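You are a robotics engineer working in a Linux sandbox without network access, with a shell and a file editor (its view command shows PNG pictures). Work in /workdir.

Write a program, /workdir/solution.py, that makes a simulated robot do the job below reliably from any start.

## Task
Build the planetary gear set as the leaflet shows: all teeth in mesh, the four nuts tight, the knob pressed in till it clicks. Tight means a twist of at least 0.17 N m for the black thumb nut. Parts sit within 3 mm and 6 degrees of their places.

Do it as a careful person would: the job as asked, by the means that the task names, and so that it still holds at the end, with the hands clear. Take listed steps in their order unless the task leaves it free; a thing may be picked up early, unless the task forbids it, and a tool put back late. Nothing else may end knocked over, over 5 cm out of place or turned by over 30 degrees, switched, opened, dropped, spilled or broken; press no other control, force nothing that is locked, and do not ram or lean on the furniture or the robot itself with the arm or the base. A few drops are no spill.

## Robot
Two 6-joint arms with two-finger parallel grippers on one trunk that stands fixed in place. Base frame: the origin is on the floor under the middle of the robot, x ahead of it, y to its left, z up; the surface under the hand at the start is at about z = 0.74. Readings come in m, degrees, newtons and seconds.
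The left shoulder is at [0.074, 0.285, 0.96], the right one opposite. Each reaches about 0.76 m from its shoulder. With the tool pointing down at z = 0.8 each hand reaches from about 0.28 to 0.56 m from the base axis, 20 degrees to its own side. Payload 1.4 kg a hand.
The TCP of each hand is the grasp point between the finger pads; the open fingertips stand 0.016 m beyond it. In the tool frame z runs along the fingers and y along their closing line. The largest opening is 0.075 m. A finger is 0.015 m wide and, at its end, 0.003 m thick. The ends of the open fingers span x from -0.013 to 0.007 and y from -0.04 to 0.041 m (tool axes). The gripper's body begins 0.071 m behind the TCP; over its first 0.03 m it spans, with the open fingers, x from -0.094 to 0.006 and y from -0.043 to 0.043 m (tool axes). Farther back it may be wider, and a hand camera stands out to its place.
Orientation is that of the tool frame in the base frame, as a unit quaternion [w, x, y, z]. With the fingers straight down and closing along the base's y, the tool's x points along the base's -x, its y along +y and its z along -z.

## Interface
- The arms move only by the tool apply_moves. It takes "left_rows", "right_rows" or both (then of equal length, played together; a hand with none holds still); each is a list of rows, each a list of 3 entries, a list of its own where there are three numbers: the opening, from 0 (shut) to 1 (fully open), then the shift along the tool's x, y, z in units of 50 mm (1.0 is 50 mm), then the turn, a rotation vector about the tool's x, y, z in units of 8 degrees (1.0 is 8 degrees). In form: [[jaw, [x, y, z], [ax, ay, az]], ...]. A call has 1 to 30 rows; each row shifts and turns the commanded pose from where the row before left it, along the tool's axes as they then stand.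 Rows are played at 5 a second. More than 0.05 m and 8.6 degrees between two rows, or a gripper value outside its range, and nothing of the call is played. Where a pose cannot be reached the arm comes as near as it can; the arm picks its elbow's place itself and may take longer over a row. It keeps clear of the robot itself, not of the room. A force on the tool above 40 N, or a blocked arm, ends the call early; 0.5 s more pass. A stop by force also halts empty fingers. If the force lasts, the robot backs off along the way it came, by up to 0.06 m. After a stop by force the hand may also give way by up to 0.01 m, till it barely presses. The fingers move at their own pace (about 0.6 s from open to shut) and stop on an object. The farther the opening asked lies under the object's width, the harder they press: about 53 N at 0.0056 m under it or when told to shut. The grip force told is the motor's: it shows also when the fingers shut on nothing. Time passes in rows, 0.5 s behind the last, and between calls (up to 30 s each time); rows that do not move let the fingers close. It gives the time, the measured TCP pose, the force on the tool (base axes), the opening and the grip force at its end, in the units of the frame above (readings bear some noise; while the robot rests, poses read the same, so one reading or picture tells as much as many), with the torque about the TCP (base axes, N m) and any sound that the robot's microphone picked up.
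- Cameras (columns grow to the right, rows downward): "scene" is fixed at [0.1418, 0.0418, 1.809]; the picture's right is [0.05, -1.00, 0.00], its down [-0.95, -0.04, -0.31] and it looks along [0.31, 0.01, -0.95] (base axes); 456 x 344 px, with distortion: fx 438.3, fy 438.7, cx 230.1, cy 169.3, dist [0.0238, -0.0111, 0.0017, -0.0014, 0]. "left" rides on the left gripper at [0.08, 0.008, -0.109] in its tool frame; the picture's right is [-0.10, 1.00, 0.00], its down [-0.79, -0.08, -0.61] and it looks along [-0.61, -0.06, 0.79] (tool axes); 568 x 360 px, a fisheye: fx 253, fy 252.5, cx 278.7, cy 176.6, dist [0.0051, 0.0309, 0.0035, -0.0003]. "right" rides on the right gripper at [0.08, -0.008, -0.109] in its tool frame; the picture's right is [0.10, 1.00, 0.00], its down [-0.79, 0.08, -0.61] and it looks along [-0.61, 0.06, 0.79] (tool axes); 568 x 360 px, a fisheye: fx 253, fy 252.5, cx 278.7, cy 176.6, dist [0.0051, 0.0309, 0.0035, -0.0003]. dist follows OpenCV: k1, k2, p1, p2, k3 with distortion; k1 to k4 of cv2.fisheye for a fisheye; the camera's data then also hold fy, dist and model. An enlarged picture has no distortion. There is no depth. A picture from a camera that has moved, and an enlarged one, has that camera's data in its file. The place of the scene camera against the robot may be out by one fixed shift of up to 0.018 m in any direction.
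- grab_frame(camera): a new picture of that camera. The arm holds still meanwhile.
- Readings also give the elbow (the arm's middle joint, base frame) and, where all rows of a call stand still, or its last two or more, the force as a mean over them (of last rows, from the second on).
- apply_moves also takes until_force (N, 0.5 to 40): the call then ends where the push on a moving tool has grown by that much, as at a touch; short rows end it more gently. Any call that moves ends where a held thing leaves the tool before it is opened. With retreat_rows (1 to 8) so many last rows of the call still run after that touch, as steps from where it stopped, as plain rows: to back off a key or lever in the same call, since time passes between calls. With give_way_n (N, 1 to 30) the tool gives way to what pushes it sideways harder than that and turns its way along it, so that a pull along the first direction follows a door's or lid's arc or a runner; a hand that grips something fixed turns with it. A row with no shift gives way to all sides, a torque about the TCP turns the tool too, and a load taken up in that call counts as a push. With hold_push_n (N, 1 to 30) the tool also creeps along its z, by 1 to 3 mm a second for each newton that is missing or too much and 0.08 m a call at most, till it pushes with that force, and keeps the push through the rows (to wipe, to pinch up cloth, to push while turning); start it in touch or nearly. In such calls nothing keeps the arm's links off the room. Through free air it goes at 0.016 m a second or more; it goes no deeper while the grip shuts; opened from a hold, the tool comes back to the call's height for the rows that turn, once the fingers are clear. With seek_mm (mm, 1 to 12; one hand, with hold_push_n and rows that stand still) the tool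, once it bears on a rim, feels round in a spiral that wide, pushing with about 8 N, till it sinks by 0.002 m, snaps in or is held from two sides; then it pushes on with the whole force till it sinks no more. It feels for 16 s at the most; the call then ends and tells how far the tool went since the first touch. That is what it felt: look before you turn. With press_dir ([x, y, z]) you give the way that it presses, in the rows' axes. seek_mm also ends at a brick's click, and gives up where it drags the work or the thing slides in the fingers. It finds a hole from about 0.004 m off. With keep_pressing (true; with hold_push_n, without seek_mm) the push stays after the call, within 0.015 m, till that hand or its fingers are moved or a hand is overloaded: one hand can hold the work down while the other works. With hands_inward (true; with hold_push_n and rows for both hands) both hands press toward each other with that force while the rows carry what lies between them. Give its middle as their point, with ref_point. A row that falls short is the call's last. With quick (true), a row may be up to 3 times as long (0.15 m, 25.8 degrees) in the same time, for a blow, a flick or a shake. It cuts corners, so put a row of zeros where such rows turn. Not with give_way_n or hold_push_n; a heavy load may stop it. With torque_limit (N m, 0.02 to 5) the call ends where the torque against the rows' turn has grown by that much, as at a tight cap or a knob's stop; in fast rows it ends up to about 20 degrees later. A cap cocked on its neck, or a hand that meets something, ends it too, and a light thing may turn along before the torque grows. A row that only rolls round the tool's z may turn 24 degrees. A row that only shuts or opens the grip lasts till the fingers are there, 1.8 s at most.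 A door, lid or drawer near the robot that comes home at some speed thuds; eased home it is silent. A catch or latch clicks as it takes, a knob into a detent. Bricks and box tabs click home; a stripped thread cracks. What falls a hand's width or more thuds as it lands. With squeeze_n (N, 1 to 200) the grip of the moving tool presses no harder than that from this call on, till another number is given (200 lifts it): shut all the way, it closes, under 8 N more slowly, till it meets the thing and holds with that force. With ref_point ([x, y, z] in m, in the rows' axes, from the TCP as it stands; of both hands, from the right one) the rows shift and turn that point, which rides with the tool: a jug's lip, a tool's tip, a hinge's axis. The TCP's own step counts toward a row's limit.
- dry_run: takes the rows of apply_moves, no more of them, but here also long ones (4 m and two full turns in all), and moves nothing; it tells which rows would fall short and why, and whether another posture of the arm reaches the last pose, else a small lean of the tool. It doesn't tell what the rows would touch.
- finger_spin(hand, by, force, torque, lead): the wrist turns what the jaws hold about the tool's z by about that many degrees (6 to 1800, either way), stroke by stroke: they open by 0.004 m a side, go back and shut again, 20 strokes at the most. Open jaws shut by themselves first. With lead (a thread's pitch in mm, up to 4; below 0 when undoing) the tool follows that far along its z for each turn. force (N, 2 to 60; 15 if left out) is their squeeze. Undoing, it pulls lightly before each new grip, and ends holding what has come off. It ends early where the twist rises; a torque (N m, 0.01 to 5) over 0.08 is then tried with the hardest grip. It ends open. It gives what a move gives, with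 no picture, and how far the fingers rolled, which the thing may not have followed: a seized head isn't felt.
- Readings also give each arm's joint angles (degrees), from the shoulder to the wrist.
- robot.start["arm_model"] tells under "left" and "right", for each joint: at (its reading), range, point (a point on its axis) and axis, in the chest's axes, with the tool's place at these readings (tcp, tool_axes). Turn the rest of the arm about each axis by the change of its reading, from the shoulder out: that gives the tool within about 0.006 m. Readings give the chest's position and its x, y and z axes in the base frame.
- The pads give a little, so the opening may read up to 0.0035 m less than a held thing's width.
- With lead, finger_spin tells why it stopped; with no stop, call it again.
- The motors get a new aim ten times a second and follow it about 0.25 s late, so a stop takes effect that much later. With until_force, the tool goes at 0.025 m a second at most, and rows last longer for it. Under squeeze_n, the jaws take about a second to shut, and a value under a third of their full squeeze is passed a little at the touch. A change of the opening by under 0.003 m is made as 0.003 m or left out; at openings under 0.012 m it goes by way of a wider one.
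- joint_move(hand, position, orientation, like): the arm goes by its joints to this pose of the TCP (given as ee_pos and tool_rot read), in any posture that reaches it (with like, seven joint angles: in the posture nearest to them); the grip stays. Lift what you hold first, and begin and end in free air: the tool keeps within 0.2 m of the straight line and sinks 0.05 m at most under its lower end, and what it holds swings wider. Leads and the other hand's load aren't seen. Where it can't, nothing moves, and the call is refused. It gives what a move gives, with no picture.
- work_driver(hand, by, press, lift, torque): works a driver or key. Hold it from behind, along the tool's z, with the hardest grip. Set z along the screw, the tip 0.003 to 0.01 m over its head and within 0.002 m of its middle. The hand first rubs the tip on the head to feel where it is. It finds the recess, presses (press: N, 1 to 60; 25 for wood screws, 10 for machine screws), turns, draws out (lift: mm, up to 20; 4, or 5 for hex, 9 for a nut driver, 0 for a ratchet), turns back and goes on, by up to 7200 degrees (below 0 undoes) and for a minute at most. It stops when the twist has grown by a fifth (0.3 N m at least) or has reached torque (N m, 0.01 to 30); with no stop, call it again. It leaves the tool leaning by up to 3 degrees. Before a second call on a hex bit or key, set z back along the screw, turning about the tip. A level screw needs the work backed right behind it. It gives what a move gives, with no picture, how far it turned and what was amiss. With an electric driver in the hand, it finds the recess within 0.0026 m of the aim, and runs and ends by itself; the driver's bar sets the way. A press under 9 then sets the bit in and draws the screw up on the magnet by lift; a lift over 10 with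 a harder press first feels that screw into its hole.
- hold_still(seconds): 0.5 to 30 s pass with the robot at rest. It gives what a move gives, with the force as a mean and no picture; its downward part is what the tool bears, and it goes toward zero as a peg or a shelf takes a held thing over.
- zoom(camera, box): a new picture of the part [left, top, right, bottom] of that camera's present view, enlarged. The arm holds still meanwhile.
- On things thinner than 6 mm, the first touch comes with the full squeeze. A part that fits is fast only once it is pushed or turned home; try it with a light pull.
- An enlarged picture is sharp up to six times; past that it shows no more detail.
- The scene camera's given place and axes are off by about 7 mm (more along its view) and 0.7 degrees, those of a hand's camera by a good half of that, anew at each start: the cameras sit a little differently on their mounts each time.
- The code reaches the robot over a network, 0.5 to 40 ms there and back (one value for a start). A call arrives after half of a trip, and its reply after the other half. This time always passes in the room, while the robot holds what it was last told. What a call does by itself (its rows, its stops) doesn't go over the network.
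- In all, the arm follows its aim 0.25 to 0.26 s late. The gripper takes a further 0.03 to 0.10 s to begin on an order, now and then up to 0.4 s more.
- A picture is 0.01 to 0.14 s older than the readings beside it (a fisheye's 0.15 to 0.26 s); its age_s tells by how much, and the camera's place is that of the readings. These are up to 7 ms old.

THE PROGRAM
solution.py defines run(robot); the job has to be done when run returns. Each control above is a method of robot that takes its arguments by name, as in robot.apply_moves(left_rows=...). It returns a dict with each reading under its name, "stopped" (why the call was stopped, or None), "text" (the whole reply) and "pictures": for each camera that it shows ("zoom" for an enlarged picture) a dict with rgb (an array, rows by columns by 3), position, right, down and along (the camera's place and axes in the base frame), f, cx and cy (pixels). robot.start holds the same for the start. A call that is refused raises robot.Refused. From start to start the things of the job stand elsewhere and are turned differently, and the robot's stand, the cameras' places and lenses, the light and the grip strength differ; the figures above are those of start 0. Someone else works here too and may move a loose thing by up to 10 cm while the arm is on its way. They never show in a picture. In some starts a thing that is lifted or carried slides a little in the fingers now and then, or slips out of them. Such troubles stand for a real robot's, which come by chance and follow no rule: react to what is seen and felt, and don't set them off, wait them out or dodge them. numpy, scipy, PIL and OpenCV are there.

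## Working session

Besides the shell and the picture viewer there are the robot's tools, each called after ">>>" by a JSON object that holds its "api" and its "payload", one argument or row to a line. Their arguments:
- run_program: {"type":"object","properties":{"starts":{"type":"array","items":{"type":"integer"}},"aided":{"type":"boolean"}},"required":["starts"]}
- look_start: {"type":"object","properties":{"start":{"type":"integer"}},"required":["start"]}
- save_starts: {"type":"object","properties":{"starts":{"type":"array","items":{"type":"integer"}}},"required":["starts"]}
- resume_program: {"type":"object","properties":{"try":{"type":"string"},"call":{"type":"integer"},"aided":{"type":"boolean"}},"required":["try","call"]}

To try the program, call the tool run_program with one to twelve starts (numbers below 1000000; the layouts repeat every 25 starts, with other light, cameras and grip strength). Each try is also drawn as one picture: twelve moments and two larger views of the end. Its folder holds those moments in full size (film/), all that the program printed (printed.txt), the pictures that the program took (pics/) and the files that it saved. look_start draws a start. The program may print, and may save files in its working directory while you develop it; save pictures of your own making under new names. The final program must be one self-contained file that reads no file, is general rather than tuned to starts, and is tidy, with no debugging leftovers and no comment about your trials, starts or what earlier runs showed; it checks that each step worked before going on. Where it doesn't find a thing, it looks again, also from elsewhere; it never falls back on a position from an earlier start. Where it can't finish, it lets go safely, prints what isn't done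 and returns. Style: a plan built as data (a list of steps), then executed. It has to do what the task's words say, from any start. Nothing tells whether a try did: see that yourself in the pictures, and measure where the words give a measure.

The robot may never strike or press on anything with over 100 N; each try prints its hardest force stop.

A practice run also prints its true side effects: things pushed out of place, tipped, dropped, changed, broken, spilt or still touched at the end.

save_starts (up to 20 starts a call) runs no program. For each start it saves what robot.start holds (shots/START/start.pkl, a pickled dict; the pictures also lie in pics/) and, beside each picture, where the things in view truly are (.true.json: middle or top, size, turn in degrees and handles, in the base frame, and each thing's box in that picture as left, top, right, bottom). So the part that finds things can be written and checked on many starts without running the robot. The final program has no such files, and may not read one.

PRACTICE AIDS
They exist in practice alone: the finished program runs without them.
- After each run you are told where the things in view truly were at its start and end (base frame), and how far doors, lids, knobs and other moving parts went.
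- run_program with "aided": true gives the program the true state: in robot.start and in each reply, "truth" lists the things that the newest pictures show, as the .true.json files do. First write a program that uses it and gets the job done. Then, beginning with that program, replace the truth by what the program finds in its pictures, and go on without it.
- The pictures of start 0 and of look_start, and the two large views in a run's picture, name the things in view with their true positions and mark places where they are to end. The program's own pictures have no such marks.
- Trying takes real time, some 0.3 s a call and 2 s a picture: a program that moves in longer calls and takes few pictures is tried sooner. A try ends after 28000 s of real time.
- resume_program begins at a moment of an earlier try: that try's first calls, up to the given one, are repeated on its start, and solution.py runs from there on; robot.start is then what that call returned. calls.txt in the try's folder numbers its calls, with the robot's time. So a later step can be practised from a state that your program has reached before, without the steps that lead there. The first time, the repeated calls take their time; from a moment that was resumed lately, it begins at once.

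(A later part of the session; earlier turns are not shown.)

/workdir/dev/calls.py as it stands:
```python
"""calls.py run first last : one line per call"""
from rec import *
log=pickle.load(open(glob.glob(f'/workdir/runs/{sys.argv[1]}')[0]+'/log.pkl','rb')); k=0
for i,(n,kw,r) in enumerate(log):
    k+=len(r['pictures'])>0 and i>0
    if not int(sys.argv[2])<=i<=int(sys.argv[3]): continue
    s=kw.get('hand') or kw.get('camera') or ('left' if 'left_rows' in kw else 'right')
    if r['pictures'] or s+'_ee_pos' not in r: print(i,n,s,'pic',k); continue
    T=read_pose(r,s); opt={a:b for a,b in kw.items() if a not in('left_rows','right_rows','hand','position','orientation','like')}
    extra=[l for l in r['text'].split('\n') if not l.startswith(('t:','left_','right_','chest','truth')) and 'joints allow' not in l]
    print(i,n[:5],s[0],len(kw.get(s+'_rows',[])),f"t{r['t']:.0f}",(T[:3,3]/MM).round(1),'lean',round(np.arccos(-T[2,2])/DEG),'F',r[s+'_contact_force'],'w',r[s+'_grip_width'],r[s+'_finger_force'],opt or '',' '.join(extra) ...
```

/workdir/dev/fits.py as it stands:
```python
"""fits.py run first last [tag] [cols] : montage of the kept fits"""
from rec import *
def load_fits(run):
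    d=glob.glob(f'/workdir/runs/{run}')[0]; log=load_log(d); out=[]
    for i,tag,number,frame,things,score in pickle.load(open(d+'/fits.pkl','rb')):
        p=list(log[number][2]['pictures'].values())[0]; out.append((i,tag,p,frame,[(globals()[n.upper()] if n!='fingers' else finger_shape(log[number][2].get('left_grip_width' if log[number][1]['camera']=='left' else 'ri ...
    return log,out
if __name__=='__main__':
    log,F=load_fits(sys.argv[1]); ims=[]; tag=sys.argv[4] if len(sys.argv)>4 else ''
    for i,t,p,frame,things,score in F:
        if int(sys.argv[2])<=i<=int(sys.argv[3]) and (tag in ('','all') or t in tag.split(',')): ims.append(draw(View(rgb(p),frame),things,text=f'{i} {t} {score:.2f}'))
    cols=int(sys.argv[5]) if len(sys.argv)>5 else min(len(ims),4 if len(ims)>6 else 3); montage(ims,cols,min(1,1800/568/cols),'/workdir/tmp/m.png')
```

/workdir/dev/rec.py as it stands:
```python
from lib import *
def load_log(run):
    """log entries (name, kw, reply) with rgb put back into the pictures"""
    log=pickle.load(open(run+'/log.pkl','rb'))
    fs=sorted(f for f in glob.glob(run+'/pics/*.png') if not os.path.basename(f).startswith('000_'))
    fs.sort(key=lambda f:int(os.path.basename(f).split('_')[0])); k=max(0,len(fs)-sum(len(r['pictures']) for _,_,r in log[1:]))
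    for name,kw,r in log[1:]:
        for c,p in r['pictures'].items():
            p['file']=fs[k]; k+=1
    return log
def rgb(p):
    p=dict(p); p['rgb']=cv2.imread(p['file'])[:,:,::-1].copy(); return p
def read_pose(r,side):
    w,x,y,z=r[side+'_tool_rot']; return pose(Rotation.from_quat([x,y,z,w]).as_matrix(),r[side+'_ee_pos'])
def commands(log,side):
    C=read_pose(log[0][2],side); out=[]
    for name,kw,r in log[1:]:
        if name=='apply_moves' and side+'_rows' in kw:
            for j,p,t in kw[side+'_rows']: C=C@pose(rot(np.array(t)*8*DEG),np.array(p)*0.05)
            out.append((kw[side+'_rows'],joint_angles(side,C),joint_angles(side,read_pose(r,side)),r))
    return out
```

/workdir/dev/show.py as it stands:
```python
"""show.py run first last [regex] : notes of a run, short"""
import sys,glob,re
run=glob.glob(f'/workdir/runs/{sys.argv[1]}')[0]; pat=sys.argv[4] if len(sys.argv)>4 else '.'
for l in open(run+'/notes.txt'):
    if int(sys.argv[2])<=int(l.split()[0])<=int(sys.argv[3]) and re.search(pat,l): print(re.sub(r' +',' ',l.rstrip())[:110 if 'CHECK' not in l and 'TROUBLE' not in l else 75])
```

```bash
cd /workdir && python dev/show.py 034_start49 920 1000; cat src/65_grasps.py
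```

```text
922 stroke 52.47 204.79 0.05 [1.6 1.9 -0.9] 22.00 None
926 stroke 51.76 204.61 0.02 [1.5 2.4 -0.1] 22.30 None
930 stroke 51.05 204.75 -0.01 [1.3 1.7 0.8] 22.30 None
934 stroke 50.34 55.70 -0.03 [-0.4 1.5 3.0] 22.30 stopped in row 10 (right hand): the torque grew by the amoun
935 firm 0.18 2.42 -41.70
936 firm 0.26 2.86 -39.38
937 firm 0.26 2.94 -36.72
938 firm 0.25 2.86 -33.89
939 firm 0.26 2.73 -31.02
940 firm 0.25 2.94 -28.51
941 firm 0.34 3.27 -26.11
946 base 0.63 [0.7 0.5 0.2 0.1 0.1 -0.6]
947 placed 0.84 [0.1 -1.0 2.2 0.0 -0.2 14.0]
947 CHECKPOINT 15 built ri(1,0,z14) su(0,0,z14) br(0,0,z40) bu(-0,-0,z14) p
947 STEP 15 knob
952 seen knob 0.77 tilt 72.45 [494.5 407.5 757.6] moved [0.1 2.1 0.3]
952 grasp knob left fit lean 49.95 in part 22.50 roll 0.00 open 49.50
954 seen knob 0.84 tilt 72.58 [492.0 407.3 756.5] moved [-2.5 -0.2 -1.1]
955 settle [-0.6 0.7 0.6 0.3 -0.1 0.1]
956 grip [-0.6 0.6 0.9 0.4 -0.1 0.0] width 32.80
959 TROUBLE the knob has left the fingers ri(1,0,z14) su(0,0,z14) br(0,0,z4
966 base 0.58 [0.8 -0.1 0.3 0.2 0.1 0.1]
968 base 0.64 [0.0 -0.1 -0.0 0.1 0.0 -0.0]
969 placed 0.06 [0.3 -0.1 0.9 -0.2 -0.7 4.0]
971 base 0.60 [1.9 0.0 0.1 -0.0 0.1 -0.1]
972 placed 0.03 [-0.3 0.0 0.7 -0.1 0.6 -9.0]
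974 base 0.55 [-0.9 -0.0 -0.7 0.3 -0.1 -0.2]
975 placed 0.05 [-0.1 0.3 -6.5 0.8 0.3 -0.7]
975 STEP 15 knob
978 seen knob 0.12 tilt 150.05 [346.5 121.8 773.5] moved [-1.7 26.3 2.3]
981 seen knob 0.29 tilt 126.79 [344.2 124.1 769.6] moved [-3.9 28.6 -1.6]
984 seen knob 0.88 tilt 72.46 [348.4 128.8 752.2] moved [14.7 -6.2 -21.0]
985 seen knob 0.88 tilt 72.46 [348.5 128.7 752.2] moved [0.1 -0.1 0.0]
985 grasp knob right fit lean 49.96 in part 22.50 roll 0.00 open 49.50
988 TROUBLE the arm was stopped on its way ri(1,0,z14) su(0,0,z14) br(0,0,z
991 STEP 15 knob
996 seen knob 0.89 tilt 72.46 [349.4 129.7 752.4] moved [0.9 1.0 0.2]
996 grasp knob right fit lean 49.96 in part 22.50 roll 0.00 open 49.50
998 TROUBLE the arm was stopped on its way ri(1,0,z14) su(0,0,z14) br(0,0,z
# ---------------------------------------------------------------- choosing a grip

@dataclass(frozen=True)
class Hold:
    """Where the pads take a part: points between them and the width in mm, and in degrees the turn between such grips
    and the tool's attitudes in the part, as (lean, roll)."""
    centres: tuple
    width: float
    every: float = 15
    attitudes: tuple = tuple((lean, 0) for lean in np.arange(-90, 91, 7.5))


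HOLDS = {STUD: Hold(((0, 0, 30),), 8), RING: Hold(((0, 58.7, 13), (0, -58.7, 13)), 14.5),
         BRIDGE: Hold(((36, 0, 7), (-36, 0, 7)), 22, 90), PLANET: Hold(((0, 0, 20.5),), 22), SUN: Hold(((0, 0, 20.5),), 22),
         BUSHING: Hold(((0, 0, 19), (0, 0, 14)), 12.3), NUT: Hold(((0, 0, 10.5),), 23.5), KNOB: Hold(((0, 0, 49),), 33.5)}
BY_ITS_ENDS = Hold(((0, 0, 13),), 26, 10, ((0, 90), (0, -90)))
ASKEW = tuple(product(np.arange(-142.5, 143, 7.5), (0, -7, 7, -14, 14)))
BY_ITS_TEETH = Hold(((0, 0, 6),), 40.5, 15, tuple(product(np.arange(-180, 180, 7.5), (0,))))
BY_ITS_SHAFT = Hold(((0, 0, 28), (0, 0, 18)), 13.8, 15, tuple(product(np.arange(-150, 151, 7.5), (0, -12, 12, -24, 24))))
BY_ITS_BOSS_SIDE = Hold(((0, 0, 7),), 23.5, 15, ASKEW)
MAKESHIFTS = {PLANET: [BY_ITS_TEETH], SUN: [BY_ITS_TEETH], KNOB: [BY_ITS_SHAFT], NUT: [BY_ITS_BOSS_SIDE]}
ELBOW_ROOM = ((0.0, 8 * MM, 4 * MM), (0.5, 6 * MM, 2 * MM), (1.5, 3.5 * MM, 1 * MM))


@dataclass(eq=False)
class Purpose:
    """Why a part is taken: the poses it may be put in, each with a cost, and whether they cover all its turns alike.
    With wrist_up, the part is turned about its axis in them so that the wrist is on its upper side."""
    name: str
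    cost: float
    targets: list
    lift: float = 0.03
    most_lean: float = 180
    any_turn: bool = True
    wrist_up: bool = False


@dataclass
class Grasp:
    """The tool in a part's frame, with the point between the pads, and how wide to open for it."""
    arm: Arm
    hold: Hold
    grip: np.ndarray
    centre: np.ndarray
    opening: float
    purpose: Purpose


def free_opening(relief, tool, width, floor=TABLE):
    """A cost, and the widest opening with which the hand is clear in this pose."""
    for cost, gap, margin in ELBOW_ROOM:
        opening = min(width + 2 * gap, FULL_OPENING)
        cloud = carry(tool, hand_skin(opening))
        if relief.room(cloud, margin) > 0.8 * MM and cloud[:, 2].min() > floor + 0.8 * MM:
            return cost, opening
    return np.inf, width


def pose_cost(arm, tool, lift):
    """How awkward it is to come down into a pose from that much higher."""
    if tool[2, 2] > -np.cos(63 * DEG) or (strain := arm.strain(tool)) == np.inf:
        return np.inf
    return (strain + arm.strain(shifted(tool, UP * lift))) / 2


def best_placing(arm, grip, width, purpose, relief):
    """The cheapest of the target poses of a held part, as (cost, target, opening to let go with)."""
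    best, roll = (np.inf, None, width), pose(rz(-heading(grip[:3, 2]) * purpose.wrist_up))
    costs = [extra + pose_cost(arm, target @ roll @ grip, purpose.lift) for extra, target in purpose.targets]
    for index in np.argsort(costs):
        if costs[index] >= best[0]:
            break
        target = purpose.targets[index][1] @ roll
        cost, opening = free_opening(relief, target @ grip, width)
        if costs[index] + cost < best[0] and relief.room(carry(target @ grip, hand_skin(width)), 1 * MM) > 0.5 * MM:
            best = costs[index] + cost, target, opening
    return best


def choose_grasp(arms, thing, hold, purposes, bench, without):
    """The cheapest way to take a part for one of the purposes, or None. The more often that has failed, the more it varies."""
    crowded, cleared = bench.relief(), bench.relief(without)
    width, floor, options = hold.width * MM, max(thing.bottom, TABLE), []
    frame = resting(thing.shape, thing.frame, floor)
    level = heading(frame[2, :2]) if hold.every < 90 and tilt(frame) > 2 * DEG else 0.0
    whims = np.random.default_rng(abs(thing.failures)).uniform(0, np.clip(thing.failures, 0, 3), 360)
    for arm, centre, turn, (lean, roll) in product(arms, hold.centres, np.arange(0, 360, hold.every), hold.attitudes):
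        grip = pose(rz(level + turn * DEG)) @ pose(rx(roll * DEG) @ ry(-lean * DEG) @ POINTING_DOWN, np.array(centre) * MM)
        if (cost := pose_cost(arm, frame @ grip, 0.035)) < np.inf:
            options.append((cost + whims[turn] + abs(lean) / 25 + abs(roll) / 10 + 3 * abs((frame @ grip)[2, 1]), arm, centre, lean, grip))
    placings, best, least = {}, None, np.inf
    for first_cost, arm, centre, lean, centred in sorted(options, key=lambda option: option[0]):
        for depth in (6.5, 5, 3.5, 2):
            grip = centred @ pose(position=[1 * MM, 0, (depth - 16) * MM])
            tool, cost = frame @ grip, first_cost + 0.25 * (6.5 - depth)
            if cost + min((purpose.cost for purpose in purposes if abs(lean) <= purpose.most_lean), default=np.inf) >= least:
                break
            tightness, opening = free_opening(crowded, tool, width, floor)
            cost += tightness + 1.5 * (not bench.furniture.shows(carry(shifted(tool, UP * 0.03), arm.mount[:3, 3]), thing.middle))
            if cost >= least or cleared.room(carry(tool, hand_skin(width, (width + opening) / 2)), 1 * MM) < 0.5 * MM:
                continue
            for purpose in purposes:
                if cost + purpose.cost < least and abs(lean) <= purpose.most_lean:
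                    key = purpose, arm, centre, lean, depth, purpose.any_turn or grip.tobytes()
                    if key not in placings:
                        placings[key] = purpose.cost + best_placing(arm, grip, width, purpose, cleared)[0]
                    if cost + placings[key] < least:
                        best, least = Grasp(arm, hold, grip, centred[:3, 3], opening, purpose), cost + placings[key]
    return best


def righting_cost(arms, shape, frame, relief):
    """How awkward it is to take a lying part from the side of its top, so that it can be stood up."""
    hold, way, least = HOLDS[shape], heading(-frame[:3, 2]), 5
    for arm, (turn, lean) in product(arms, ((0, 45 * DEG), (np.pi, -45 * DEG))):
        tool = aimed(carry(frame, np.array(hold.centres[0]) * MM), way + turn, lean) @ pose(position=-UP * 16 * MM)
        if (cost := pose_cost(arm, tool, 0.03)) < least:
            least = min(least, cost + free_opening(relief, tool, hold.width * MM, 0)[0])
    return least
```

```bash
cd /workdir && cat dev/multi.py | head -30; python dev/multi.py 3 034_start48:306 034_start48:327 034_start48:328 034_start48:336 034_start48:338 034_start48:334; python dev/calls.py 034_start49 956 960; python dev/calls.py 034_start49 985 989
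```

```text
"""multi.py cols run:call[:tag] ... : montage of kept fits from several runs"""
from fits import *
ims=[]; cache={}
for spec in sys.argv[2:]:
    run,call,*tag=spec.split(':')
    if run not in cache: cache[run]=load_fits(run)[1]
    for i,t,p,frame,things,score in cache[run]:
        if i==int(call) and (not tag or t==tag[0]): ims.append(draw(View(rgb(p),frame),[x for x in things if x[0].name!='fingers'][:1 if t=='base' else 9],text=f'{run[4:]} {i} {t} {score:.2f}')); break
cols=int(sys.argv[1]); montage(ims,cols,min(1,1700/568/cols),'/workdir/tmp/m.png')
956 apply l 1 t2050 [444.  428.3 758.3] lean 46 F [-0.2, -0.3, 0.2] w 0.0328 51.9  
957 apply l 4 t2051 [446.2 430.9 786.3] lean 47 F [0.7, -1.2, -0.9] w 0.0328 51.8  
958 joint l 0 t2052 [444.7 429.7 785.2] lean 46 F [-0.2, 0.3, -1.2] w 0.0328 51.9  
959 apply l 27 t2056 [335.5 124.  862.3] lean 21 F [0.8, 0.2, 0.3] w 0.0 39.5  stopped in row 16 (left hand): the held thing left the tool; the commanded pose is now the measured one
960 apply l 1 t2056 [335.6 124.3 862.3] lean 21 F [-0.1, 0.0, -0.2] w 0.0 39.9  
985 zoom left pic 228
986 joint l 0 t2102 [326.1 162.3 847.9] lean 4 F [-0.1, 0.8, 0.1] w 0.0749 0.1  
987 apply l 12 t2105 [244.5 406.6 963.2] lean 5 F [-0.5, -1.0, -1.5] w 0.0749 0.0  
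988 apply r 30 t2110 [298.5  91.4 840.5] lean 41 F [0.2, -1.9, -0.6] w 0.0497 0.1  right hand out of reach, approached as far as the arm can: row 20 (row 20: the arm would meet the robot's body; short by 0.012 m and 2.0 degrees)
989 apply r 1 t2111 [298.6  91.7 840.5] lean 41 F [-0.3, 0.1, 0.0] w 0.0497 0.1  
```

View /workdir/tmp/m.png

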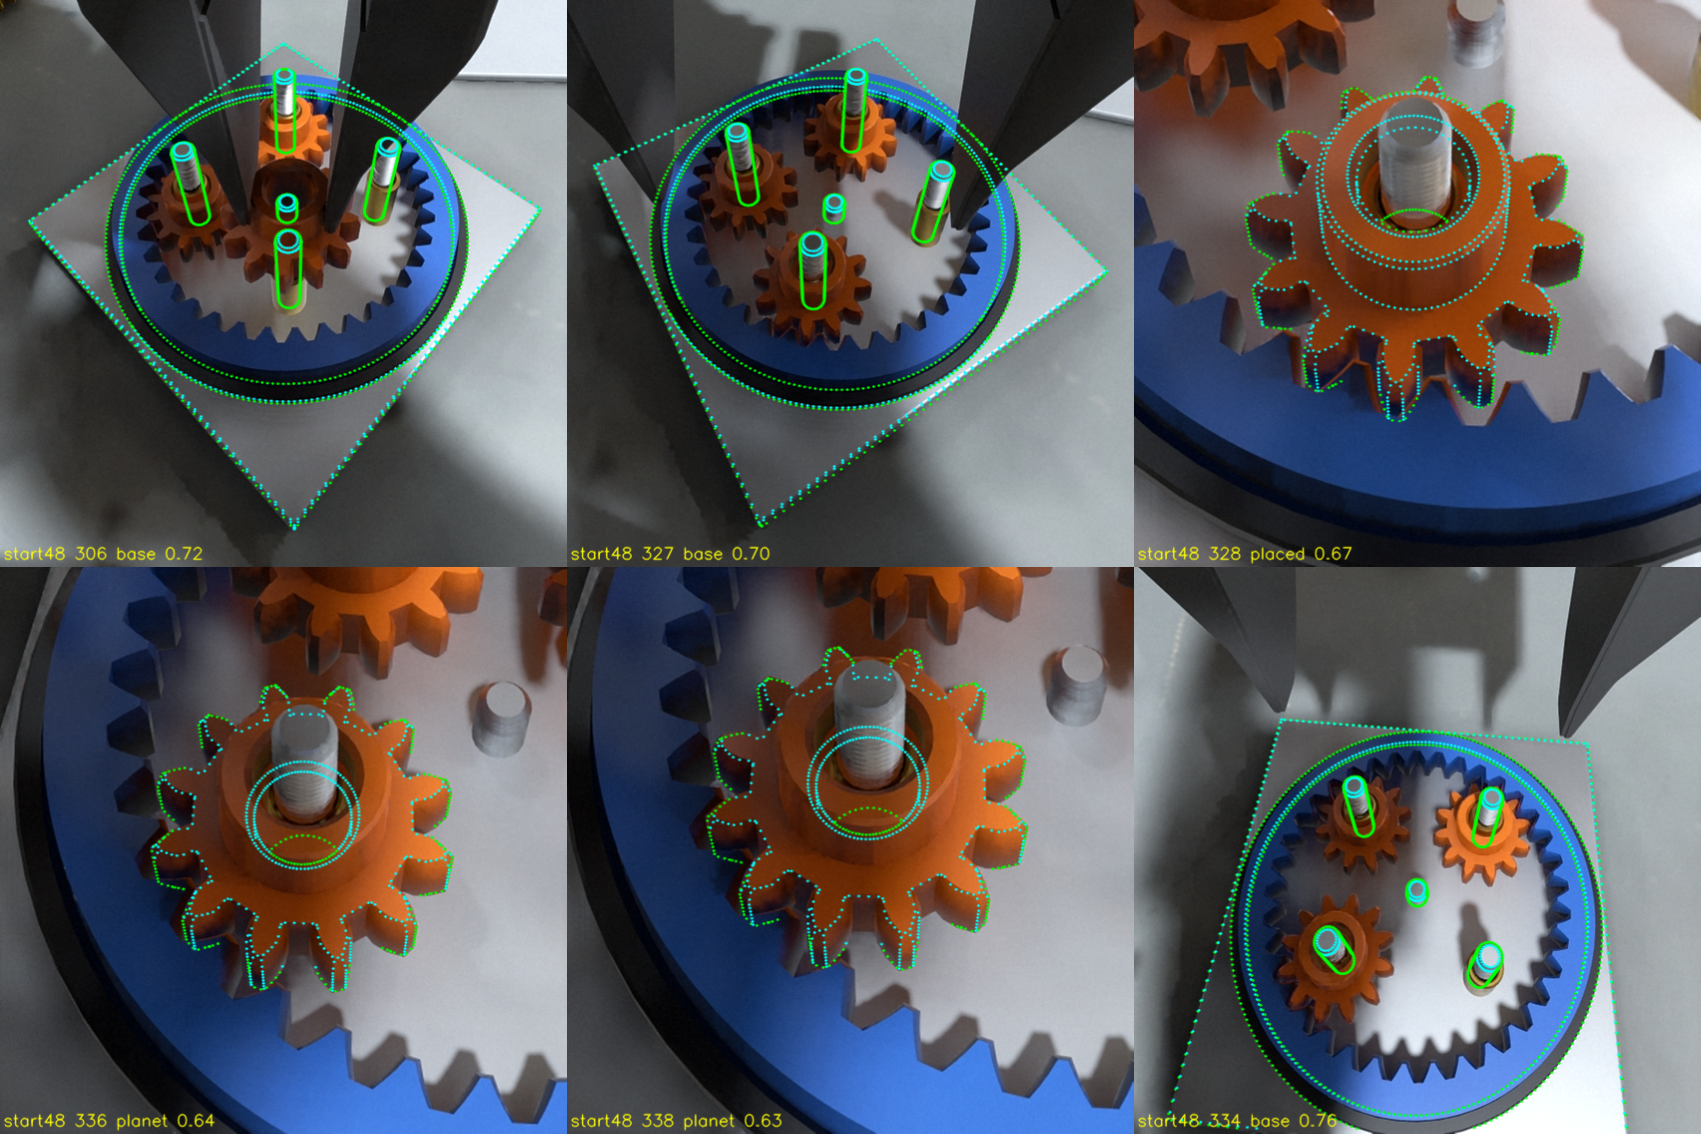

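```bash
cd /workdir && grep -n "^def locate" -B62 -A22 src/30_vision.py | cut -d- -f2- | cut -c1-200
```

```text
def resting(shape, frame, floor):
    return shifted(frame, UP * (floor - carry(frame, shape.points)[:, 2].min()))


def levelled(shape, frame, within=2.5 * DEG):
    """A part that seems to stand or to lie nearly level is taken to do so."""
    axis = frame[:3, 2]
    for level in (UP, -UP, unit(axis * [1, 1, 0] + [1e-9, 0, 0])):
        if angle_between(axis, level) < within * (2 if shape is BUSHING else 1):
            return turned(frame, swing(axis, level), carry(frame, shape.middle))
    return frame


def recognise(view, shape, near, floor, others, upright):
    """Fits, best first, of a part that lies about there: only standing, or in any way."""
    starts = []
    for frame in search_shape(view, shape, near, floor, 0 if upright else MOST_TILT[shape]):
        if len(starts) < 6 and all(angle_between(frame[:3, 2], other[:3, 2]) > 22 * DEG for other in starts):
            starts.append(frame)
    fits = []
    for start in starts:
        fit = fit_spins([view], shape, start, others, reaches=(3, 2, 1.2), shift=np.array([8, 8, 4]) * MM, turn=(3 if upright else 12) * DEG)
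        fits.append(fit_shape([view], shape, fit.frame, others, (1.5, 1, 0.6), np.array([8, 8, 4]) * MM, 12 * DEG, resting(shape, fit.frame, floor)))
    return sorted(fits, key=Fit.merit, reverse=True)


def overturned(shape, frame):
    """A part the other way up, with its widest piece where it was."""
    waist = shape.points[norm(shape.points[:, :2]) > 0.9 * shape.radius, 2]
    return frame @ pose(rx(np.pi), UP * (waist.min() + waist.max()))


def nearest_twin(shape, frame, other):
    """Of the poses in which a part looks the same, the one that is turned least from another."""
    if shape is BUSHING and frame[:3, 2] @ other[:3, 2] < 0:
        frame = overturned(shape, frame)
    turn = spin(inverse(frame) @ other)
    return frame @ pose(rz(turn - (wrap(turn, shape.period) if shape.period else 0)))


def reconsider(view, shape, frame, others):
    """Fits of a part on the same line of sight: level on the table or on a mat, and either way up."""
    fits, ways = [], [frame, overturned(shape, frame)] if shape in (NUT, PLANET, SUN) else [frame]
    for way, floor in product(ways, (TABLE, TABLE + MAT)):
        way = levelled(shape, way, 8 * DEG)
        middle, height = carry(way, shape.middle), carry(resting(shape, way, floor), shape.middle)[2]
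        start = shifted(way, view.on_level(view.project(middle), height) - middle)
        fit = fit_spins([view], shape, start, others, reaches=(2, 1.2), shift=np.array([3, 3, 1]) * MM, turn=np.array([1, 1, 12]) * DEG)
        fits.append(fit_shape([view], shape, fit.frame, others, (1, 0.6), 3 * MM, 4 * DEG))
    return fits


def exposed(view, shape, fits, others):
    """The best of some fits, where those that are mostly hidden, or inside other things, count for less."""
    def weighed(fit):
        sight = carry(fit.frame, shape.points) - view.eye
        free = first_hits(view.eye, unit(sight), others)[0] > norm(sight) + 1 * MM
        return replace(fit, score=fit.score * min(np.mean(free & view.covers(view.project(view.eye + sight))) / 0.65, 1))
    return max(map(weighed, fits), key=Fit.merit, default=Fit(np.eye(4)))


321:def locate(view, shape, frame, is_known, floors, others):
    """The best fit of a loose part: close to a known frame, else standing about there, else lying in any way."""
    fits = [fit_shape([view], shape, frame, others, (5, 3, 2, 1, 0.6), np.array([6, 6, 4]) * MM, 3 * DEG)] if is_known else []
    for upright in (True, False):
        if exposed(view, shape, fits, others).score < 0.6 or (shape is BUSHING and len(fits) > is_known):
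            fits += [fit for floor in floors for fit in recognise(view, shape, carry(frame, shape.middle), floor, others, upright)]
    best = exposed(view, shape, fits, others)
    if best.score > 0.35 and shape.size < 0.06:
        fits += reconsider(view, shape, best.frame, others)
    return exposed(view, shape, fits, others)


def is_bin(rgb):
    return (likeness(rgb, "sky") > 0.45) & (likeness(rgb, "blue") < 0.45)


def white_balance(view):
    """Gains that make the grey table in a picture neutral."""
    rgb = view.rgb[20:140, 150:420].reshape(-1, 3) + 1
    return 1 / np.median(rgb / rgb.mean(1, keepdims=True), axis=0)


class Plan:
```

```bash
cd /workdir && echo 38; python dev/show.py 034_start38 725 800 'seen|grasp|grip|TROUBLE' | head -24; echo 29; python dev/show.py 034_start29 780 830 'seen|grasp|grip|settle|TROUBLE'| head -24; echo 27; python dev/show.py 034_start27 725 775 | grep -v stroke | head -30
```

```text
38
731 seen knob 0.75 tilt 74.01 [291.7 180.5 752.2] moved [2.2 -0.5 0.6]
731 grasp knob right fit lean 44.01 in part 30.00 roll 0.00 open 49.50
734 seen knob 0.88 tilt 71.03 [291.1 179.5 753.9] moved [-0.6 -1.0 1.6]
734 TROUBLE the knob is not where it was ri(0,1,z14) su(0,1,z14) br(1,1,z40
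741 seen knob 0.79 tilt 74.25 [292.1 180.5 752.4] moved [0.4 0.0 0.1]
741 grasp knob right fit lean 36.75 in part 37.50 roll 0.00 open 49.50
745 seen knob 0.73 tilt 73.51 [291.2 179.2 754.9] moved [-0.9 -1.4 2.5]
745 TROUBLE the knob is not where it was ri(0,1,z14) su(0,1,z14) br(1,1,z40
752 seen knob 0.79 tilt 74.13 [292.1 180.7 752.2] moved [0.0 0.2 -0.2]
752 grasp knob right fit lean 36.63 in part 37.50 roll 0.00 open 49.50
755 seen knob 0.72 tilt 73.51 [291.4 179.5 755.0] moved [-0.7 -1.3 2.8]
755 TROUBLE the knob is not where it was ri(0,1,z14) su(0,1,z14) br(1,1,z40
762 seen knob 0.75 tilt 74.13 [292.2 180.4 752.4] moved [0.1 -0.3 0.3]
762 grasp knob right fit lean 44.13 in part 30.00 roll 0.00 open 49.50
766 seen knob 0.89 tilt 71.75 [291.1 179.4 754.0] moved [-1.1 -1.1 1.6]
766 TROUBLE the knob is not where it was ri(0,1,z14) su(0,1,z14) br(1,1,z40
773 seen knob 0.76 tilt 74.12 [292.1 180.4 752.0] moved [-0.1 -0.0 -0.5]
773 grasp knob right fit lean 45.45 in part 30.00 roll 0.00 open 45.50
776 seen knob 0.89 tilt 70.88 [292.3 179.0 753.6] moved [0.2 -1.5 1.7]
776 TROUBLE the knob is not where it was ri(0,1,z14) su(0,1,z14) br(1,1,z40
783 seen knob 0.73 tilt 74.12 [292.3 180.3 752.1] moved [0.2 -0.1 0.1]
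783 grasp knob left fit lean 14.12 in part 60.00 roll 0.00 open 49.50
786 seen knob 0.74 tilt 73.19 [290.4 180.3 753.3] moved [-1.9 0.0 1.2]
788 grip [1.0 0.9 0.1 0.1 -0.2 0.4] width 31.70
29
781 seen knob 0.19 tilt 115.40 [492.8 647.2 771.8] moved [2.3 -20.2 -1.4]
785 seen knob 0.90 tilt 72.94 [319.1 378.8 752.9] moved [-9.4 2.9 -20.3]
786 seen knob 0.90 tilt 72.95 [319.1 378.8 752.8] moved [0.0 -0.0 -0.1]
786 grasp knob left fit lean 27.95 in part 45.00 roll 0.00 open 49.50
788 seen knob 0.72 tilt 76.61 [317.9 378.2 755.2] moved [-1.2 -0.5 2.4]
789 settle [-11.9 -7.1 -4.4 -0.9 1.4 0.1]
790 settle [-8.7 -4.7 -3.8 -0.4 0.7 -0.1]
791 settle [-11.9 -8.4 -5.8 -1.2 1.6 0.1]
792 settle [-12.0 -7.2 -5.3 -0.8 1.4 -0.0]
795 TROUBLE the hand did not get to the knob ri(1,-1,z14) bu(1,-1,z14) pl(1
801 seen knob 0.83 tilt 72.83 [322.6 382.6 753.3] moved [4.7 4.4 -1.9]
801 grasp knob left fit lean 42.83 in part 30.00 roll 0.00 open 49.50
803 seen knob 0.90 tilt 71.61 [321.3 382.7 753.4] moved [-1.4 0.1 0.2]
804 settle [-1.7 0.1 -0.2 0.3 -0.1 0.1]
805 settle [-1.1 -1.6 1.0 -0.2 -0.2 0.0]
806 settle [-1.6 -1.7 -0.3 -0.1 -0.0 -0.1]
807 settle [-3.5 -2.8 -0.6 -0.7 0.6 0.3]
810 TROUBLE the hand did not get to the knob ri(1,-1,z14) bu(1,-1,z14) pl(1
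816 seen knob 0.89 tilt 73.78 [321.7 381.0 752.8] moved [0.4 -1.7 -0.6]
816 grasp knob left fit lean 28.78 in part 45.00 roll 0.00 open 49.50
818 seen knob 0.83 tilt 73.39 [320.8 381.2 753.6] moved [-1.0 0.1 0.8]
819 settle [-0.2 0.9 -0.7 0.2 -0.3 -0.2]
820 grip [0.5 1.3 -0.2 0.2 -0.4 -0.1] width 31.30
825 settle [1.6 6.0 -3.1 4.2 -3.9 -0.0]
27
729 firm 0.26 2.74 -94.99
730 firm 0.39 3.52 -92.78
735 base 0.41 [1.4 -11.5 0.3 0.5 -0.2 -11.0]
741 base 0.41 [2.9 -12.5 1.4 -0.3 -0.6 -11.4]
743 base 0.43 [3.5 -12.6 -0.3 -0.3 -0.1 -11.4]
746 base 0.33 [2.6 -12.4 1.7 0.1 -0.2 78.8]
746 TROUBLE the nut is not home ri(0,0,z14) su(0,0,z14) br(0,0,z40) bu(1,0,
748 base 0.44 [2.7 -11.6 0.6 -0.0 -0.1 78.7]
760 base 0.50 [2.3 -8.5 -0.2 -0.1 -0.3 78.8]
763 base 0.56 [0.2 0.9 -0.5 0.1 -0.2 0.4]
765 base 0.67 [-0.1 0.8 0.9 -0.3 -0.3 89.3]
768 base 0.59 [0.4 -0.9 -0.9 -0.1 -0.0 0.4]
769 placed 0.78 [-0.0 -0.8 2.9 -0.3 0.1 -16.7]
771 base 0.54 [-2.3 0.1 -0.2 0.3 -0.2 -0.1]
772 settle [0.7 -1.0 1.5 -0.0 -0.2 0.1]
775 firm 0.29 2.83 -94.31
```

```bash
cd /workdir && python dev/multi.py 4 034_start27:735 034_start27:748 034_start27:760 034_start27:768 034_start29:786 034_start29:788 034_start29:803 034_start29:818;  python dev/calls.py 034_start29 787 794; python dev/calls.py 034_start27 722 734; grep -n "KNOB =" -A6 src/20_shapes.py;  grep -n "PLANET =\|RING =\|def gear" -A5 src/20_shapes.py
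```

```text
787 apply l 14 t1615 [310.2 387.8 802. ] lean 31 F [-0.1, -0.1, 0.3] w 0.0497 0.0  
788 zoom left pic 188
789 apply l 17 t1619 [321.  395.  778.3] lean 36 F [-0.6, -0.2, -0.4] w 0.0497 0.0  
790 apply l 21 t1624 [317.9 392.7 777.7] lean 35 F [-0.7, -0.5, 0.6] w 0.0497 0.1  
791 apply l 21 t1629 [320.9 396.2 779.9] lean 36 F [0.7, -1.5, 0.7] w 0.0497 0.0  
792 apply l 21 t1634 [321.1 395.1 779.3] lean 36 F [-0.2, -1.0, 0.3] w 0.0497 0.0  
793 apply l 1 t1634 [322.6 395.3 780.2] lean 36 F [0.5, -0.2, -1.0] w 0.0497 0.1  
794 apply l 2 t1635 [323.2 396.1 780.6] lean 36 F [0.3, -0.6, -0.5] w 0.0497 0.0  
722 apply r 4 t1511 [263.7  -3.6 814.8] lean 4 F [2.0, 0.6, 1.7] w 0.0225 56.1  
723 apply r 4 t1512 [263.3  -4.  815.1] lean 4 F [1.8, 2.7, -0.5] w 0.0225 56.4  
724 apply r 4 t1514 [262.9  -4.5 815.2] lean 4 F [3.0, 1.6, -0.6] w 0.0225 56.0  
725 apply r 1 t1515 [259.6  -3.6 815.1] lean 4 F [0.5, -0.7, 0.0] w 0.0345 0.0  
726 apply r 10 t1517 [264.4  -6.  810.1] lean 4 F [0.4, 1.5, -0.2] w 0.0345 0.1 {'quick': True} 
727 apply r 1 t1518 [262.4 -10.  809.9] lean 4 F [-0.4, -0.3, -0.5] w 0.0225 55.6  
728 apply r 30 t1519 [262.3  -9.6 809.9] lean 4 F [-0.3, -2.0, 1.5] w 0.0225 56.0 {'quick': True, 'torque_limit': 0.25} stopped in row 2 (right hand): the torque grew by the amount asked; the commanded pose is now the measured one
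729 apply r 4 t1520 [262.  -10.  809.7] lean 5 F [0.2, -0.9, 0.1] w 0.0225 55.6  
730 apply r 4 t1522 [261.2  -9.1 809.5] lean 5 F [0.7, -1.6, 0.4] w 0.0225 55.6  
731 apply r 1 t1522 [262.3  -9.  810. ] lean 4 F [-0.5, 2.0, 0.7] w 0.0225 56.1  
732 apply r 2 t1524 [262.   -9.1 809.8] lean 4 F [0.2, 0.2, 0.2] w 0.0345 0.1  
733 apply r 6 t1525 [261.4 -11.5 859.1] lean 5 F [-0.3, 0.4, -1.3] w 0.0345 0.0  
734 apply r 3 t1527 [261.2 -11.1 859.2] lean 5 F [-0.1, -0.4, -0.9] w 0.0745 0.0  
230:KNOB = Shape("knob", "red", [Piece("red", fluted(41.3, 56.4, 17, 0.95, 14, 1.6), count=84),
231-                             Piece("red", post(0, 10, 3.8, 1.3) + post(10, 41.3, 6.9, 1))], 2 * np.pi / 14)
232-
233-
159:def gear_shape(name, colour, bore):
160-    flank = [(14.75, 1.9), (17.37, 2.3), (18.9, 1.7), (20.4, 0.87)]
161-    full, ridge = toothed(flank, 12), toothed(flank, 12, 0.4, 0.95)
162-    mouth, hole = (toothed([(r, r * share) for share in (0.22, 0.16, 0.1, 0.04)], 12) for r in (bore + 1, bore))
163-    return Shape(name, colour, [Piece(colour, [(0, ridge), (1.95, full), (10.05, full), (12, ridge)], [(0, mouth), (1, hole), (12, hole)]),
164-                                Piece(colour, post(12, 24, 11, 0, 0.6), post(12, 24, bore, 0, -1), 48)], 30 * DEG)
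```

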